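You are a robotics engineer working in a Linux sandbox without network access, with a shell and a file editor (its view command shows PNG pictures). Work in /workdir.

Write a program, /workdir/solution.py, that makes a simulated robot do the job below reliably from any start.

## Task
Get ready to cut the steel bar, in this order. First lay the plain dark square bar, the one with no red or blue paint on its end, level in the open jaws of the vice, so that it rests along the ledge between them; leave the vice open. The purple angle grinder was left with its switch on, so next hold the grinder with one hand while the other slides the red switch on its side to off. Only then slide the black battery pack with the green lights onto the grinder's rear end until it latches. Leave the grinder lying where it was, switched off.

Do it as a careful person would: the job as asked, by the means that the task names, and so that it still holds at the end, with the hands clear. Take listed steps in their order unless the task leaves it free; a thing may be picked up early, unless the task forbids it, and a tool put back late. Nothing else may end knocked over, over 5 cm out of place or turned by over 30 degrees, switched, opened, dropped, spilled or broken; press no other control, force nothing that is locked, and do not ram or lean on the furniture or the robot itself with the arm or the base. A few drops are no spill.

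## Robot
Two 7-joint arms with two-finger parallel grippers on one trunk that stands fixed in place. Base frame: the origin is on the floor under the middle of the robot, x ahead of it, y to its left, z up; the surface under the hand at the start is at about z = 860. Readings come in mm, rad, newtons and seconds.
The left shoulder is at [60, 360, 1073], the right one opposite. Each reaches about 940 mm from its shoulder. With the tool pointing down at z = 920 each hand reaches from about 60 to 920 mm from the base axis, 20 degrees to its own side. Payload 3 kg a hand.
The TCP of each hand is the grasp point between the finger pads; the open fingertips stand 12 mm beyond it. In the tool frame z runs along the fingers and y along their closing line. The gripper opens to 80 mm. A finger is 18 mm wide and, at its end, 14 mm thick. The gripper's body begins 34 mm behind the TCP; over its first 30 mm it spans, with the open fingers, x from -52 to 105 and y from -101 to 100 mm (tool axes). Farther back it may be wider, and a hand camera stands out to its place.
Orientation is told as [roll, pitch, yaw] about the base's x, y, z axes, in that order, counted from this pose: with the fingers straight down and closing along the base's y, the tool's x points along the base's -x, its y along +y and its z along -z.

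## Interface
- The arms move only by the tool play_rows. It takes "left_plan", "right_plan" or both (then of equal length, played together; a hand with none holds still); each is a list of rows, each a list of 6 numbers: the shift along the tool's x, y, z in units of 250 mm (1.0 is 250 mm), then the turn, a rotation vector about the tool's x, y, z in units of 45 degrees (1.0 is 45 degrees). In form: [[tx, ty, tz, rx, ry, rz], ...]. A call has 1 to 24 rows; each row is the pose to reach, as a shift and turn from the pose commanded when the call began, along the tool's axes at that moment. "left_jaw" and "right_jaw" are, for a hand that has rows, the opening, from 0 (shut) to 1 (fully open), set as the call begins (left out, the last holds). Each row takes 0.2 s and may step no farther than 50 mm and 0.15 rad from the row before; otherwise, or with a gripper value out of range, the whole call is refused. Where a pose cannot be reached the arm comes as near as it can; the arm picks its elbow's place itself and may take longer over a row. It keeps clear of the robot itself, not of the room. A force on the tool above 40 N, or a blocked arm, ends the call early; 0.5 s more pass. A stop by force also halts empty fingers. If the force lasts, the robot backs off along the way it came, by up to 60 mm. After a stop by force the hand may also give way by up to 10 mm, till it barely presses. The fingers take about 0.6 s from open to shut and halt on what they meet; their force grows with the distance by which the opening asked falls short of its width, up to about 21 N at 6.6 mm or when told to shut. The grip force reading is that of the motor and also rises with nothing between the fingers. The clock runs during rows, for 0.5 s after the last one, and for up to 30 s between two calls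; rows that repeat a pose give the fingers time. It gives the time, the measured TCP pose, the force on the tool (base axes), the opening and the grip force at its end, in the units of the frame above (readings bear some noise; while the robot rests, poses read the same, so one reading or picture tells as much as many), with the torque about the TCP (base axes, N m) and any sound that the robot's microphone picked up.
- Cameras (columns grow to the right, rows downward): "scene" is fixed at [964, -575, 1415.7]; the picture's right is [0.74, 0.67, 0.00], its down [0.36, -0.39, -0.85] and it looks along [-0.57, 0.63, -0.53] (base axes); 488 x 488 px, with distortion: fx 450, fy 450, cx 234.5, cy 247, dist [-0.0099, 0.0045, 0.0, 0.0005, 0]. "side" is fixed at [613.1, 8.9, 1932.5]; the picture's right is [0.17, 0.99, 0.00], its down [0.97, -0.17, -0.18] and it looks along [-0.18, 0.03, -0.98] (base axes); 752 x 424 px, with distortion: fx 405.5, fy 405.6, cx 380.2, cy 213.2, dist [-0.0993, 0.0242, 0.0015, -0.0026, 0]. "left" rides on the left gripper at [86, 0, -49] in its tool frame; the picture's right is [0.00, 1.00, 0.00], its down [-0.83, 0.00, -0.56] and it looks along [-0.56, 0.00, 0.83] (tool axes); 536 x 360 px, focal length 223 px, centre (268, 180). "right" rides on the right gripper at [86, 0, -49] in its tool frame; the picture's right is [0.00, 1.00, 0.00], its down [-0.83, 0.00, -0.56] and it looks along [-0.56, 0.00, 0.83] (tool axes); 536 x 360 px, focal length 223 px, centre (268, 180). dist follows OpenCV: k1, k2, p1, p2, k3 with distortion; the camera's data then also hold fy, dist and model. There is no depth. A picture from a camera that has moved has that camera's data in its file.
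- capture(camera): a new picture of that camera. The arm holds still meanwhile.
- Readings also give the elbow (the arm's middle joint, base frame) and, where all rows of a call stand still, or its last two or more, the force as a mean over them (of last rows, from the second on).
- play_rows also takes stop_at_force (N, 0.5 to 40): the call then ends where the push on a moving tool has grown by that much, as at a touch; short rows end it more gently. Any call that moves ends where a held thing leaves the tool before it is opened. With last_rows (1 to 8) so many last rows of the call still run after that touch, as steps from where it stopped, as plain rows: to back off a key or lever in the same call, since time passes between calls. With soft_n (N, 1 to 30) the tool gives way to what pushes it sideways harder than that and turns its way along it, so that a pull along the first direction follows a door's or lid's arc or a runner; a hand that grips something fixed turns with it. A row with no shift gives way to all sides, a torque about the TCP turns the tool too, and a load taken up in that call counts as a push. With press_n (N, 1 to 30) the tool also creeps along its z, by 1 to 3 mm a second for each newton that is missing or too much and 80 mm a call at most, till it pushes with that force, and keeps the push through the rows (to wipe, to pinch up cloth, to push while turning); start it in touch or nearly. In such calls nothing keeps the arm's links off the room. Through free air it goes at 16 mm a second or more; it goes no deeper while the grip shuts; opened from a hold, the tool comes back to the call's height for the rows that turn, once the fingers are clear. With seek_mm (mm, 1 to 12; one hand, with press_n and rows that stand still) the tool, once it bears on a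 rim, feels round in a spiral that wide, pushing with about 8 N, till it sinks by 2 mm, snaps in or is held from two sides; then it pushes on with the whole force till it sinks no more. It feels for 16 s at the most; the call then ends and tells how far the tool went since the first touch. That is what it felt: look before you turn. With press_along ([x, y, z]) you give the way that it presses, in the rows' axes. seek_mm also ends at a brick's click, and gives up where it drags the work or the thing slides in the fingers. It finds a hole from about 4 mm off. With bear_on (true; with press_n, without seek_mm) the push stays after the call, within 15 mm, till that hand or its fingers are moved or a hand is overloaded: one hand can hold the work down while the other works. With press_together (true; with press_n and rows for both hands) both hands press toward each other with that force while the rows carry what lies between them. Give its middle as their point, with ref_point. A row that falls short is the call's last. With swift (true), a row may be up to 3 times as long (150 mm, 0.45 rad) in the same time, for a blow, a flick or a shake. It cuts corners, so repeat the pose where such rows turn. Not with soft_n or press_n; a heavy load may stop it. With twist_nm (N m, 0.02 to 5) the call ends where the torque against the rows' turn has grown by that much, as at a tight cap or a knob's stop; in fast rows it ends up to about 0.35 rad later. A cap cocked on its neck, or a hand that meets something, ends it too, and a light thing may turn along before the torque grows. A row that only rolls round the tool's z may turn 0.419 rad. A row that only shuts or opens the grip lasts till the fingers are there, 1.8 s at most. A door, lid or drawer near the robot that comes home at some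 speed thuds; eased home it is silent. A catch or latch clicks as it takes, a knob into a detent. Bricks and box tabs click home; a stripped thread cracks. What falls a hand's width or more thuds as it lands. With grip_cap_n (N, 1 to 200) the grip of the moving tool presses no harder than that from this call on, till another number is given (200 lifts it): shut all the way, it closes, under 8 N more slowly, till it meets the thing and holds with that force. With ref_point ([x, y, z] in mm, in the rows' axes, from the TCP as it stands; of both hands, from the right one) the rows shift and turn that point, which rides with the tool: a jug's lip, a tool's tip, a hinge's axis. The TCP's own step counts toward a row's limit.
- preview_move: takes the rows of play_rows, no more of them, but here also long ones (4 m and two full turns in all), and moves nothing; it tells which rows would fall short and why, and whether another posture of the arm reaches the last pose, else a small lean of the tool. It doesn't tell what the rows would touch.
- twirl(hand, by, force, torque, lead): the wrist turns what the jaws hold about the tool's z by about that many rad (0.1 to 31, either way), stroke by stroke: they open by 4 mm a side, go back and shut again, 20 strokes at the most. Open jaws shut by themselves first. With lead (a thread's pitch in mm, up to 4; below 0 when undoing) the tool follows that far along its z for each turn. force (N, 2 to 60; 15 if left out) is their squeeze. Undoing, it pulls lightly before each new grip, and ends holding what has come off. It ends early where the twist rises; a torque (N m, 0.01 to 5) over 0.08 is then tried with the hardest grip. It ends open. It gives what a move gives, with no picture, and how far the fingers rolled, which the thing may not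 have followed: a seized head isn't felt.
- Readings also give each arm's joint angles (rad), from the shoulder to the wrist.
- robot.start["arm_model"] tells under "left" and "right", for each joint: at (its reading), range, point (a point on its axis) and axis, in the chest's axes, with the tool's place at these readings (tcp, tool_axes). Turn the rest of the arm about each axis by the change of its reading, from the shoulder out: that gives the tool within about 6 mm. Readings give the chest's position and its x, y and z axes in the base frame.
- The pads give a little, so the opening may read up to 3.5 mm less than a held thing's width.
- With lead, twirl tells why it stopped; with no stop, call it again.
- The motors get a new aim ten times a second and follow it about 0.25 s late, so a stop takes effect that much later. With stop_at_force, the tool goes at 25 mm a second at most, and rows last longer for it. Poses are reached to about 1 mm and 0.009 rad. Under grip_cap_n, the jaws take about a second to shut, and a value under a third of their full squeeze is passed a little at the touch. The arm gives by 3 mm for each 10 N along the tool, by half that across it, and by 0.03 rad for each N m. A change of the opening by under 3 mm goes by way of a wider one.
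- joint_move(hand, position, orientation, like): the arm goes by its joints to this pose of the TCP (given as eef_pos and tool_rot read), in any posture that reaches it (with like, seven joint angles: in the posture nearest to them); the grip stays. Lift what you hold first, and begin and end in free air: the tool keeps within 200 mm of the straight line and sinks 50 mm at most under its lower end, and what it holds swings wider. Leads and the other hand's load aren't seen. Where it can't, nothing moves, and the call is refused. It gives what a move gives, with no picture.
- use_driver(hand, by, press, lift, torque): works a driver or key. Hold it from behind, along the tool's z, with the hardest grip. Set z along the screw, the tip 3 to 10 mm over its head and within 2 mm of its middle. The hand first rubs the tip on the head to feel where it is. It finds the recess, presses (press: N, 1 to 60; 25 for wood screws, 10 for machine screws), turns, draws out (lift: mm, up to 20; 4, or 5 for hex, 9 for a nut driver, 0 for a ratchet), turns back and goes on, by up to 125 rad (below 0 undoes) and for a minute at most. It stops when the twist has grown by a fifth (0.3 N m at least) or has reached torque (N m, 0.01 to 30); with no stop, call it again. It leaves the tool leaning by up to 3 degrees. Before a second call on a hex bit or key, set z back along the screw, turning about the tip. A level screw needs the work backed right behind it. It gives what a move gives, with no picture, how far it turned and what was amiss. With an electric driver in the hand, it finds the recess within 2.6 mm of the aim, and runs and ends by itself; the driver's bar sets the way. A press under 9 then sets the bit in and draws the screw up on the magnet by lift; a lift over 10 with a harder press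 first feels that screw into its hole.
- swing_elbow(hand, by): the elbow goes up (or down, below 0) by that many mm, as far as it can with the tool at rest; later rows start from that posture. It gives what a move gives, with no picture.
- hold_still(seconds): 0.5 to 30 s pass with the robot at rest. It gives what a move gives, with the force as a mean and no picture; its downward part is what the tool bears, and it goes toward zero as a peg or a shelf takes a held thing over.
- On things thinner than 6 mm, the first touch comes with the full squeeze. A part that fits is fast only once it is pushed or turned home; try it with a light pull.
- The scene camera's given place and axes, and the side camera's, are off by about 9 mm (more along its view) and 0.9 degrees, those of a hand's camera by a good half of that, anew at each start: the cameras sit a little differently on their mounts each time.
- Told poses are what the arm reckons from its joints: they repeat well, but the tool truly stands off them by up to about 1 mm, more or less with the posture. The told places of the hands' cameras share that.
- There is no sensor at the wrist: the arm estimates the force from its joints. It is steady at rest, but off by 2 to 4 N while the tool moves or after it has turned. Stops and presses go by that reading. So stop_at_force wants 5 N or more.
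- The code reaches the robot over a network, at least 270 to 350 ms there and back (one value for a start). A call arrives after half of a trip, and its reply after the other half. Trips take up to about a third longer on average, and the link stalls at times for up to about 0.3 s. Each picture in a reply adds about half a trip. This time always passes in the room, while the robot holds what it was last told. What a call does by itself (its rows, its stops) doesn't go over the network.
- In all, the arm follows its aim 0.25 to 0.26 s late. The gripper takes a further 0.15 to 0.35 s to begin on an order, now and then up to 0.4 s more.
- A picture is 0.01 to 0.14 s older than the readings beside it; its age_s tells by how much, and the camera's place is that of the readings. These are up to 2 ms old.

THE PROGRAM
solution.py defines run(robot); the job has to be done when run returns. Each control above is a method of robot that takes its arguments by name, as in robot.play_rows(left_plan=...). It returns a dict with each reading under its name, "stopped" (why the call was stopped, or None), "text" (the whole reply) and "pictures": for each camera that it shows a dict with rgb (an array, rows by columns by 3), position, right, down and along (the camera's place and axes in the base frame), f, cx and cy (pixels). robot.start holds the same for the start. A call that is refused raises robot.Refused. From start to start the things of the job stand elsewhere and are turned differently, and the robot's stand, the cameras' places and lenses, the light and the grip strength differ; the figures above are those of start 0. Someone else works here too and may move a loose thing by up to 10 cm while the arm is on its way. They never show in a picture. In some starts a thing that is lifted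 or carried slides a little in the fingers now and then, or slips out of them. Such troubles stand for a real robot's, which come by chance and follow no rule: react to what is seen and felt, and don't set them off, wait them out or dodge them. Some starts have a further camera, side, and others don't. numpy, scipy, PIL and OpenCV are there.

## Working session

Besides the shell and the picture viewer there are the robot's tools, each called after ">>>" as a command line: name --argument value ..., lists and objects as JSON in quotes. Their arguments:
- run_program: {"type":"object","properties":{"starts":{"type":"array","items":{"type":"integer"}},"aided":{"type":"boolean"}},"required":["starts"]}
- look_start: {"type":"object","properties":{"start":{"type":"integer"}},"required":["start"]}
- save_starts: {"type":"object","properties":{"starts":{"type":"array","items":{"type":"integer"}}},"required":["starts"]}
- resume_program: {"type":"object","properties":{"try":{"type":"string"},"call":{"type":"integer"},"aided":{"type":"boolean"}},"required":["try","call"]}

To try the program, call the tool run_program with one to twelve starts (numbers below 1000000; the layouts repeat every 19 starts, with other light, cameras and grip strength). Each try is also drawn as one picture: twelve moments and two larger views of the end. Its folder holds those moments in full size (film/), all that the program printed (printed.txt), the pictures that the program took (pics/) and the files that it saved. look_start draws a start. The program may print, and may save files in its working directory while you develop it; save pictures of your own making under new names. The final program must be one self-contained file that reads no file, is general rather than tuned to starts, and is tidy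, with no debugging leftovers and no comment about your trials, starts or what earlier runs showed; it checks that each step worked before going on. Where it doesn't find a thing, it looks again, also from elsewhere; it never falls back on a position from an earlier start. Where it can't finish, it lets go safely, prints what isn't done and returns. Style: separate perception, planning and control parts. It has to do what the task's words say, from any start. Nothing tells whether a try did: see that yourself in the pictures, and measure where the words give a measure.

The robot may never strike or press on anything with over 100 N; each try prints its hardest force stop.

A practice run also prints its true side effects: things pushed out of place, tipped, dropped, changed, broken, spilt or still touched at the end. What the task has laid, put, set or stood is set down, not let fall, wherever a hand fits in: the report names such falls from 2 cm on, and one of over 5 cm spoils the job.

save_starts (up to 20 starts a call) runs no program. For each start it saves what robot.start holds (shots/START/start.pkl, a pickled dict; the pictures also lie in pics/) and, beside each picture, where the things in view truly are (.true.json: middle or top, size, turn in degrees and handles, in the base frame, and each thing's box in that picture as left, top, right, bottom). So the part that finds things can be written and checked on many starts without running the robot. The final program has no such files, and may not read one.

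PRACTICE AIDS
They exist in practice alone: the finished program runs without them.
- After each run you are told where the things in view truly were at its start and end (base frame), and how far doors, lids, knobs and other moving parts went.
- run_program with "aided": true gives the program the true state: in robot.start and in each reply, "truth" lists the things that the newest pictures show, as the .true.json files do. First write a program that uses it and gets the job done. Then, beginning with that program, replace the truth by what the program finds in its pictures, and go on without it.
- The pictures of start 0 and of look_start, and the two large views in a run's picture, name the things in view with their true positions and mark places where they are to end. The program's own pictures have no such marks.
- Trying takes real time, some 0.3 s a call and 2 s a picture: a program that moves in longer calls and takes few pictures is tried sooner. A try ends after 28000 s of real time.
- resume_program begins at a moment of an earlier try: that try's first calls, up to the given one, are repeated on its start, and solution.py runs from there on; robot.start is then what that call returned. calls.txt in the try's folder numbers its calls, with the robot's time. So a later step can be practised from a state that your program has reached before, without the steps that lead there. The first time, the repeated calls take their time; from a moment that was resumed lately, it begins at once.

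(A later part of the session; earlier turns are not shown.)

View /workdir/v/scenes0.png

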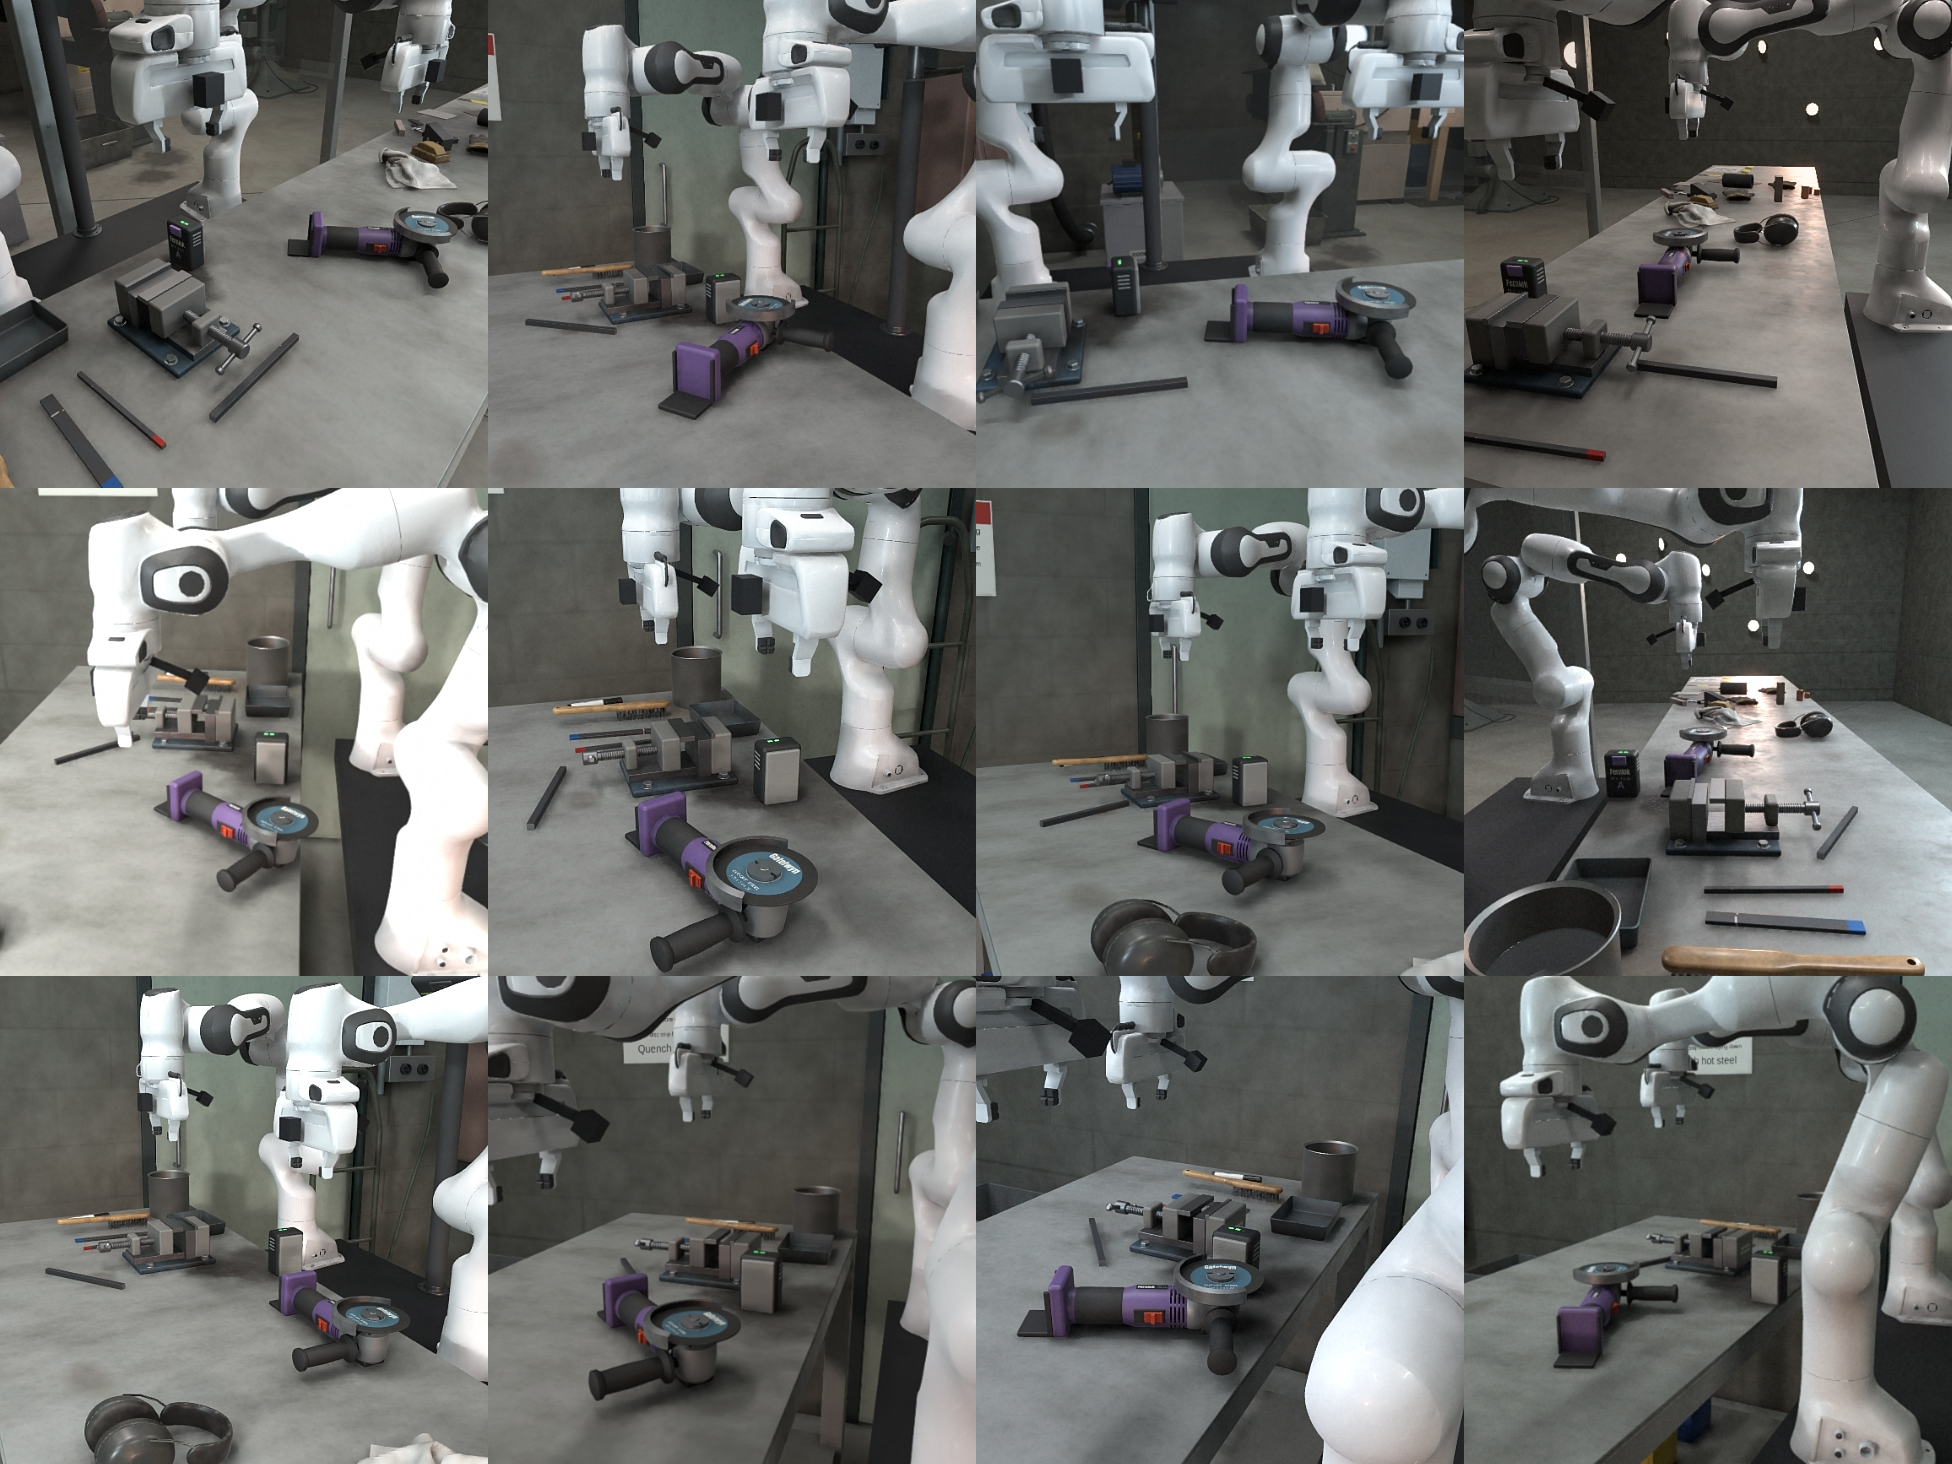

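```bash
cd /workdir; python3 -c "
import cv2,numpy as np
ims=[cv2.imread(f'shots/{s}/pics/000_side.png') for s in range(19)]
print([i.shape for i in ims])
ims=[cv2.resize(i,(640,360)) for i in ims]
ims+= [ims[0]*0]*5
for k in range(2):
  cv2.imwrite(f'v/side{k}.png',np.vstack([np.hstack(ims[k*12+r*3:k*12+r*3+3]) for r in range(4 if k==0 else 3)]))
"
```

```text
[(424, 752, 3), (424, 752, 3), (424, 752, 3), (424, 752, 3), (424, 752, 3), (424, 752, 3), (424, 752, 3), (424, 752, 3), (424, 752, 3), (424, 752, 3), (424, 752, 3), (424, 752, 3), (424, 752, 3), (424, 752, 3), (424, 752, 3), (424, 752, 3), (424, 752, 3), (424, 752, 3), (424, 752, 3)]
```

View /workdir/v/scenes1.png

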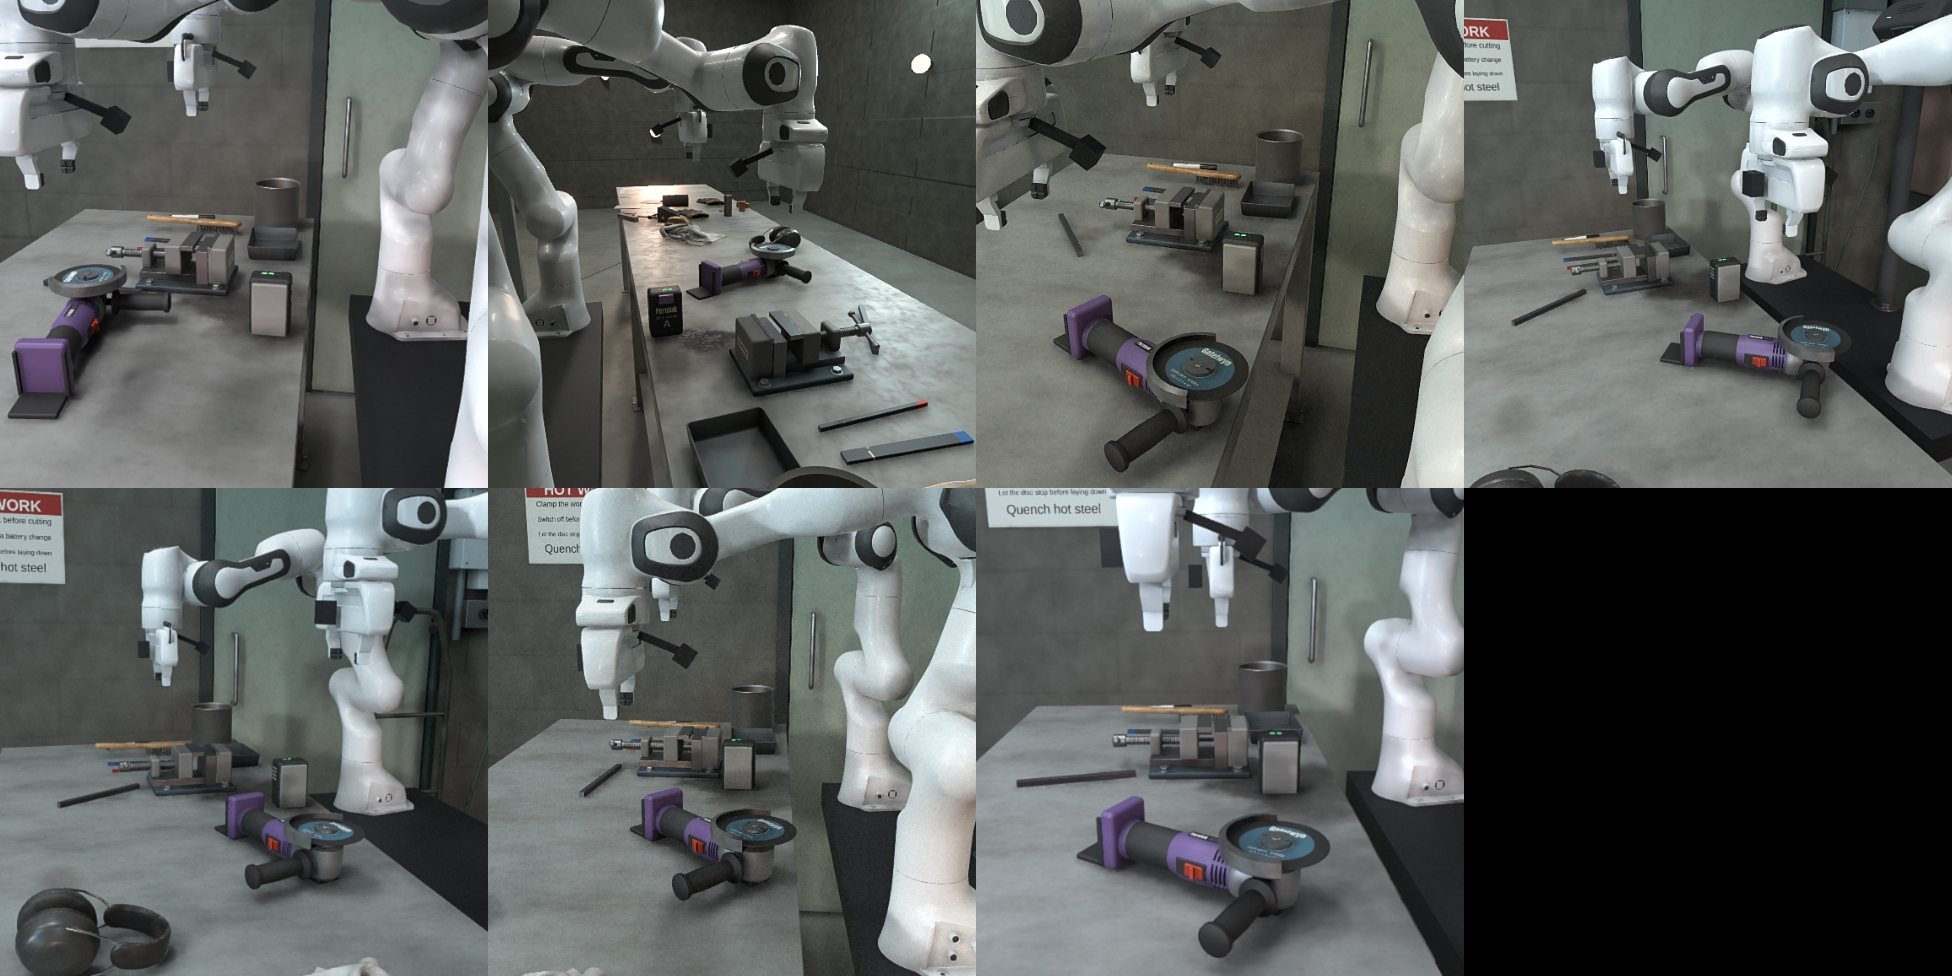

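View /workdir/v/side0.png

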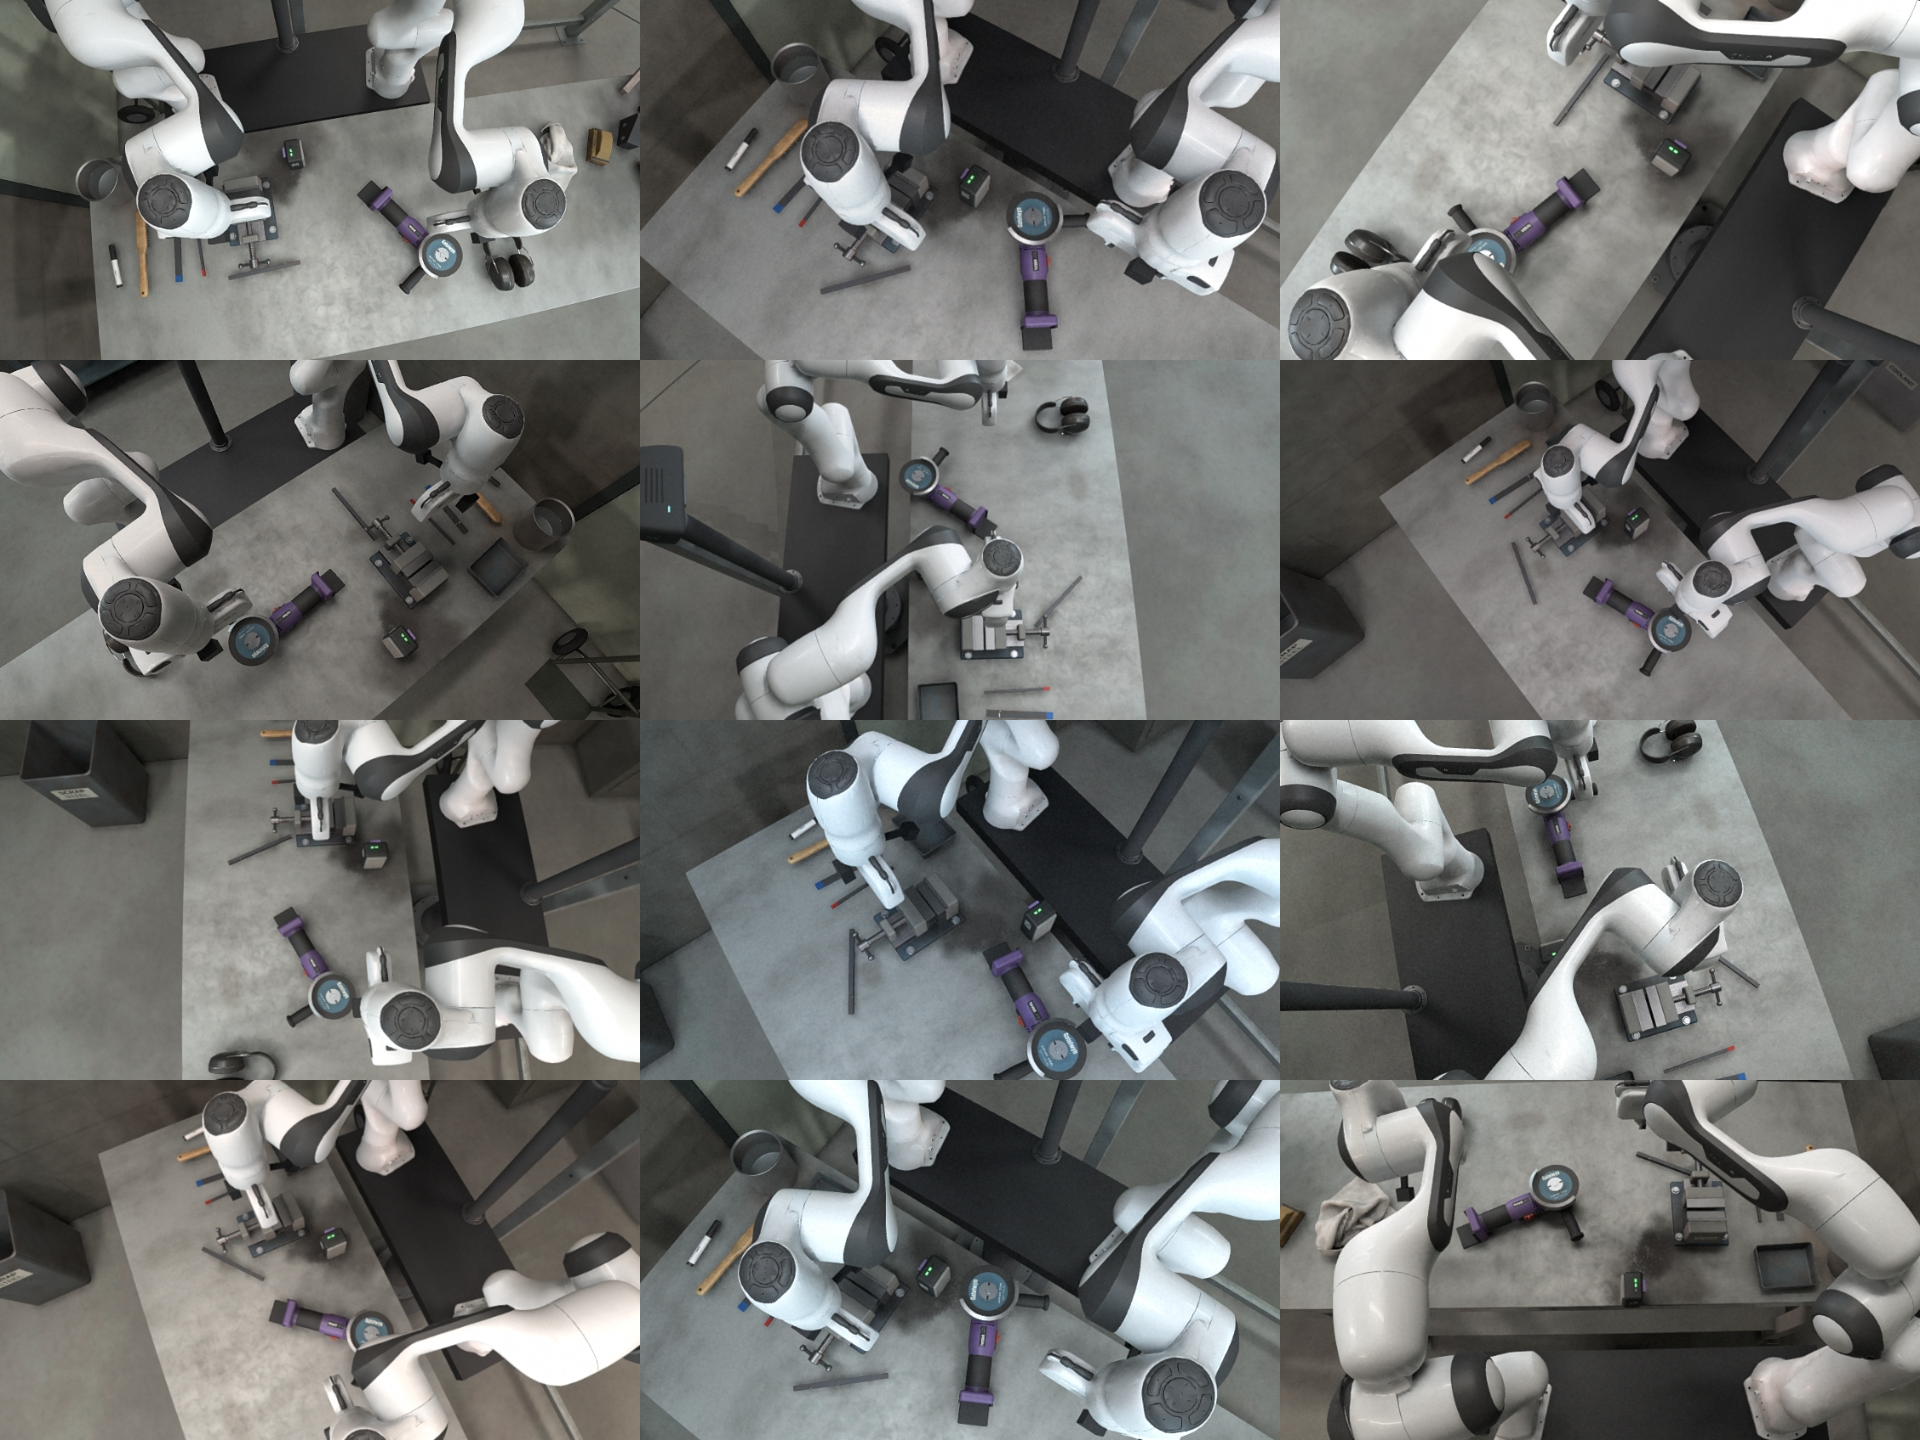

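```bash
cd /workdir; mkdir -p src; cat > src/explib.py <<'E'
import numpy as np, json, time, pickle
from scipy.spatial.transform import Rotation as Rot
R0=np.diag([-1.,1,-1])
def rpy2R(r): return Rot.from_euler('xyz',r).as_matrix()@R0
def R2rpy(R): return Rot.from_matrix(R@R0.T).as_euler('xyz')
def Rz(a): return Rot.from_euler('z',a).as_matrix()
def Ry(a): return Rot.from_euler('y',a).as_matrix()
def Rx(a): return Rot.from_euler('x',a).as_matrix()
D=np.pi/180
class Bot:
    def __init__(s,robot):
        s.r=robot; s.last=robot.start; s.shots=[]
    def pose(s,h): return np.array(s.last[h+'_eef_pos']),rpy2R(s.last[h+'_tool_rot'])
    def note(s,r):
        if 'left_eef_pos' in r: s.last=r
        return r
    def rows(s,h,p,R,step=40,rstep=0.13):
        p0,Ra=s.pose(h)
        d=Ra.T@(np.array(p)-p0); w=Rot.from_matrix(Ra.T@R).as_rotvec()
        n=max(1,int(np.ceil(max(np.linalg.norm(d)/step,np.linalg.norm(w)/rstep))))
        return [list(np.r_[d*k/n/250,w*k/n/(np.pi/4)]) for k in range(1,n+1)]
    def move(s,h,p,R=None,jaw=None,step=40,hold=0,**kw):
        if R is None: R=s.pose(h)[1]
        while True:
            rows=s.rows(h,p,R,step); rows+=[rows[-1]]*hold
            a={h+'_plan':rows[:24]}
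            if jaw is not None: a[h+'_jaw']=jaw
            r=s.note(s.r.play_rows(**a,**kw))
            if r['stopped']: print('stopped',r['stopped'])
            if len(rows)<=24 or r['stopped']: break
        return r
    def shot(s,h,tag=''):
        r=s.note(s.r.capture(camera=h))
        pic=dict(r['pictures'][h]); pic['tag']=tag; pic['hand']=h
        if h in('left','right'): pic['tcp'],pic['R']=s.pose(h)
        pic['truth']=r.get('truth')
        s.shots.append(pic); return pic
    def save(s): pickle.dump(s.shots,open('shots.pkl','wb'))
def truth(r):
    t=r['truth']
    if isinstance(t,dict): t=t.get('things',t)
    return {x['name']:x for x in t}
CAM=np.array([86,0,-49.]); ALONG=np.array([-0.5635,0,0.826])
def view(target,yaw,tilt,dist):
    R=Rz(yaw)@Ry(tilt)@R0
    return np.array(target)-R@ALONG*dist-R@CAM,R
E
cat > src/e1.py <<'E'
def run(robot):
    b=Bot(robot)
    print(robot.start['truth'])
    T=truth(robot.start)
    g=np.array(T['angle grinder']['centre']); gy=T['angle grinder']['yaw']*D
    u=Rz(gy)@[1,0,0]; v=Rz(gy)@[0,1,0]
    sw=np.array(T['grinder switch']['centre'])
    foot=g-u*125+v*30
    def look(h,t,yaw,tilt,d,tag):
        p,R=view(t,yaw*D,tilt*D,d)
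        r=b.move(h,p,R); print(tag,p.round(),np.round(b.pose(h)[0]-p,1),r[h+'_joint angles'],list(r.get('pictures',{})))
        b.shot(h,tag)
    b.move('right',[450,-350,1200])
    look('left',g+v*30,35,34,300,'g top')
    look('left',g+v*30,125,34,260,'g top2')
    look('left',foot,125,34,190,'foot top')
    look('left',foot,125,0,190,'foot side')
    look('left',sw,125,0,200,'switch')
    look('left',sw,125,-20,230,'switch')
    look('left',foot,80,0,190,'foot')
    look('left',foot,35,0,190,'foot')
    look('left',foot,35,34,170,'foot')
    look('left',foot,-10,0,190,'foot')
    look('left',foot,-55,0,190,'foot')
    look('left',g+v*30,-55,0,250,'g')
    look('left',g+v*30,-55,34,250,'g')
    r=b.move('left',[450,400,1200],R0)
    print(r['text'])
    bat=np.array(T['battery pack']['centre']); led=np.array(T['vice ledge']['top'])
    look('right',led+[30,0,0],0,34,250,'vice')
    look('right',led+[30,0,0],0,0,250,'vice')
    look('right',led+[30,0,0],90,0,200,'vice')
    look('right',led+[30,0,0],90,34,200,'vice')
    look('right',bat,90,34,220,'bat')
    look('right',bat,90,0,220,'bat')
    look('right',bat,135,0,220,'bat')
    look('right',bat,45,0,220,'bat')
    look('right',bat,0,0,220,'bat')
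    look('right',bat,-45,0,220,'bat')
    look('right',bat,-90,0,220,'bat')
    look('right',led+[30,0,0],-90,0,200,'vice')
    b.save()
E
cat src/explib.py src/e1.py > solution.py
```

```text
(no output)
```

>>> run_program --starts '[0]' --aided true

```text
start 0: the program ran to its end; ended at 74 s after 52 calls; force stops 0; side effects: none; picture: runs/002_start0/film.png
truly, at the start (base frame, mm): square steel bar middle [657.0, -182.0, 866.0], turned 93.0 degrees; vice ledge top [432.0, -200.0, 945.0], turned 90.0 degrees; angle grinder middle [618.0, 224.0, 908.0], turned 35.0 degrees; grinder switch middle [641.0, 250.0, 896.0], slid to 12.0 (shut 0.0, open 12.0); cut-off disc middle [700.0, 333.0, 943.0], turned to 0.0 degrees (shut 0.0, open 360.0); vice jaw middle [490.0, -200.0, 925.0], slid to 30.0 (shut 0.0, open 32.0); vice screw handle middle [600.0, -200.0, 916.0], turned to 2700.0 degrees (shut 0.0, open 2880.0); battery release tab middle [330.0, -60.0, 953.0], turned to -0.0 degrees (shut 0.0, open 14.0); battery pack middle [330.0, -32.0, 912.0], turned 90.0 degrees; thin steel bar middle [545.0, -370.0, 864.0], turned -178.0 degrees; ear defenders middle [750.0, 550.0, 901.0], turned 90.0 degrees; flat steel bar middle [550.0, -440.0, 863.0], turned 176.0 degrees
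truly, at the end (base frame, mm): square steel bar middle [657.0, -182.0, 866.0], turned 93.0 degrees; vice ledge top [432.0, -200.0, 945.0], turned 90.0 degrees; angle grinder middle [618.0, 224.0, 908.0], turned 35.0 degrees; grinder switch middle [641.0, 250.0, 896.0], slid to 12.0 (shut 0.0, open 12.0); vice jaw middle [490.0, -200.0, 925.0], slid to 30.0 (shut 0.0, open 32.0); vice screw handle middle [600.0, -200.0, 916.0], turned to 2700.0 degrees (shut 0.0, open 2880.0); battery release tab middle [330.0, -60.0, 953.0], turned to -0.0 degrees (shut 0.0, open 14.0); battery pack middle [330.0, -32.0, 912.0], turned 90.0 degrees; thin steel bar middle [545.0, -370.0, 864.0], turned -178.0 degrees; flat steel bar middle [550.0, -440.0, 863.0], turned 176.0 degrees; offcut tray middle [310.0, -420.0, 877.0], turned 93.0 degrees; cut-off disc middle [700.0, 333.0, 943.0], turned to 0.0 degrees (shut 0.0, open 360.0); wire brush middle [540.0, -540.0, 880.0], turned 178.0 degrees
truly, parts that move: grinder switch slides from 0 (shut) to 12 (open) mm: 12 at the start, 12 to 12 on the way, 12 at the end; cut-off disc turns from 0 (shut) to 360 (open) degrees: 0 at the start, 0 to 0 on the way, 0 at the end; vice jaw slides from 0 (shut) to 32 (open) mm: 30 at the start, 30 to 30 on the way, 30 at the end; vice screw handle turns from 0 (shut) to 2880 (open) degrees: 2700 at the start, 2700 to 2700 on the way, 2700 at the end; battery release tab turns from 0 (shut) to 14 (open) degrees: -0 at the start, -0 to -0 on the way, -0 at the end
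 1016.] [-0.3 -0.8  0.4] [-0.894, -0.599, 1.25, 2.381, 0.654, 1.082, 0.557] []
foot [534. 202. 989.] [0.3 0.4 1. ] [-1.93, -0.424, 1.993, 1.993, 0.71, 1.557, 0.384] []
foot [ 478.  181. 1016.] [-0.3  0.5  0.3] [-1.681, 0.405, 2.119, 2.442, -0.426, 0.96, 0.553] []
foot [ 486.  194. 1016.] [ 0.1 -0.3 -1. ] [-1.539, 0.511, 1.965, 2.41, -0.555, 1.028, -0.175] []
g [ 569.  294. 1066.] [-0.8  1.6  0.4] [-1.543, 0.529, 1.812, 2.166, -0.555, 1.176, -0.419] []
g [ 625.  214. 1069.] [-0.3 -0.1  0.8] [-0.354, 0.661, 1.019, 1.415, -0.728, 1.937, -0.286] []
time_s: 39.5
left_eef_pos: [451.6, 399.2, 1200.8]
left_tool_rot: [0.0, -0.002, -0.007]
left_contact_force: [0.4, -0.2, 0.4]
left_wrist_torque: [-0.01, 0.08, -0.03]
left_grip_width: 80.1
left_grip_force: 0.0
left_joint angles: [-0.944, -0.686, 0.621, 2.239, 0.38, 1.494, -0.475]
left_elbow: [12.0, 212.1, 1360.0]
right_eef_pos: [450.2, -350.0, 1199.7]
right_tool_rot: [0.0, 0.0, 0.002]
right_contact_force: [0.1, -1.0, -0.5]
right_wrist_torque: [0.21, -0.04, -0.02]
right_grip_width: 80.1
right_grip_force: 0.0
right_joint angles: [0.113, -0.538, -0.068, 2.267, -0.035, 1.41, 0.058]
right_elbow: [-29.9, -376.1, 1386.9]
left joints allow a turn about the tool's z of: [3.491, -3.316]
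chest position: [0.1, -0.2, 1073.0]
chest axes: [[1.0, 0.0, -0.0002], [0.0, 1.0, 0.0001], [0.0002, -0.0001, 1.0]]
vice [ 505. -200. 1106.] [-1.   0.2  0.7] [0.216, 0.117, 0.061, 1.798, 0.15, 1.799, 0.271] []
vice [ 407. -200. 1102.] [ 1.  -0.3 -0.7] [0.265, -0.541, 0.145, 2.517, 0.086, 1.161, 0.358] []
vice [ 462. -227. 1061.] [-0.5  0.1  0.1] [0.489, -0.368, -0.159, 2.48, -0.068, 1.03, -1.197] []
vice [ 462. -157. 1056.] [ 0.5 -0.5 -0.2] [0.532, -0.065, 0.126, 2.185, -0.463, 1.424, -0.749] []
bat [ 330.   11. 1043.] [-0.5  0.9  0.6] [0.731, 0.086, 0.344, 2.014, -0.295, 1.587, -0.414] []
bat [ 330.  -70. 1045.] [ 1.1 -0.4 -0.2] [0.712, -0.435, 0.099, 2.587, 0.059, 0.986, -0.801] []
bat [ 357.  -59. 1045.] [-0.8 -0.1 -0.1] [0.819, -0.347, -0.021, 2.512, -0.012, 0.979, -1.552] []
bat [ 303.  -59. 1045.] [-0.2  0.1  0.5] [0.604, -0.483, 0.278, 2.611, 0.152, 1.002, -0.009] []
bat [ 292.  -32. 1045.] [-0.1 -0.6 -0.1] [0.475, -0.461, 0.461, 2.566, 0.232, 1.011, 0.768] []
bat [ 303.   -5. 1045.] [ 0.5  0.7 -0. ] [0.314, -0.396, 0.627, 2.48, 0.274, 1.005, 1.532] []
bat [ 330.    6. 1045.] [ 0.  -1.1 -0.2] [-0.248, -0.564, 1.093, 2.386, 0.56, 1.112, 2.072] []
vice [ 462. -173. 1061.] [-0.5  0.7  1.3] [-0.553, -0.515, 0.911, 2.409, 0.457, 1.103, 1.648] []
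```

```bash
cd /workdir; ls runs/002_start0 runs/002_start0/pics | head -60; cat runs/002_start0/calls.txt | head -20; cat > mont.py <<'E'
import sys,pickle,cv2,numpy as np
def mont(ims,cols,scale=1):
    ims=[cv2.resize(i,None,fx=scale,fy=scale,interpolation=cv2.INTER_CUBIC) for i in ims]
    H=max(i.shape[0] for i in ims); W=max(i.shape[1] for i in ims)
    ims=[cv2.copyMakeBorder(i,0,H-i.shape[0],0,W-i.shape[1],cv2.BORDER_CONSTANT) for i in ims]
    while len(ims)%cols: ims.append(ims[0]*0)
    return np.vstack([np.hstack(ims[k:k+cols]) for k in range(0,len(ims),cols)])
if __name__=='__main__':
    S=pickle.load(open(sys.argv[1]+'/shots.pkl','rb'))
    idx=eval(sys.argv[2]); cols=int(sys.argv[3]); sc=float(sys.argv[4])
    ims=[]
    for i in idx:
        if i>=len(S): continue
        im=np.ascontiguousarray(S[i]['rgb'][...,::-1]); im=(255*(im/255.)**0.7).astype(np.uint8)
        cv2.putText(im,f"{i} {S[i].get('tag','')}",(5,15),0,0.5,(0,255,255),1); ims.append(im)
    cv2.imwrite('v/m.png',mont(ims,cols,sc))
E
python3 mont.py runs/002_start0 "range(13)" 3 1.2; cp v/m.png v/m1.png;  python3 mont.py runs/002_start0 "range(13,25)" 3 1.2
```

```text
runs/002_start0:
calls.txt
film
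film.png
pics
printed.txt
shots.pkl
solution.py

runs/002_start0/pics:
000_left.json
000_left.png
000_right.json
000_right.png
000_scene.json
000_scene.png
000_side.json
000_side.png
003_left.json
003_left.png
006_left.json
006_left.png
008_left.json
008_left.png
010_left.json
010_left.png
013_left.json
013_left.png
015_left.json
015_left.png
018_left.json
018_left.png
020_left.json
020_left.png
023_left.json
023_left.png
025_left.json
025_left.png
028_left.json
028_left.png
030_left.json
030_left.png
032_left.json
032_left.png
036_right.json
036_right.png
039_right.json
039_right.png
042_right.json
042_right.png
044_right.json
044_right.png
047_right.json
047_right.png
049_right.json
049_right.png
052_right.json
052_right.png
054_right.json
054_right.png
1 1.7 s play_rows
2 4.2 s play_rows
3 4.6 s capture
4 8.2 s play_rows
5 8.6 s capture
6 10.5 s play_rows
7 10.9 s capture
8 13.1 s play_rows
9 13.4 s capture
10 15.5 s play_rows
11 16.0 s capture
12 17.6 s play_rows
13 17.9 s capture
14 20.4 s play_rows
15 20.9 s capture
16 23.1 s play_rows
17 23.4 s capture
18 25.5 s play_rows
19 25.9 s capture
20 28.5 s play_rows
```

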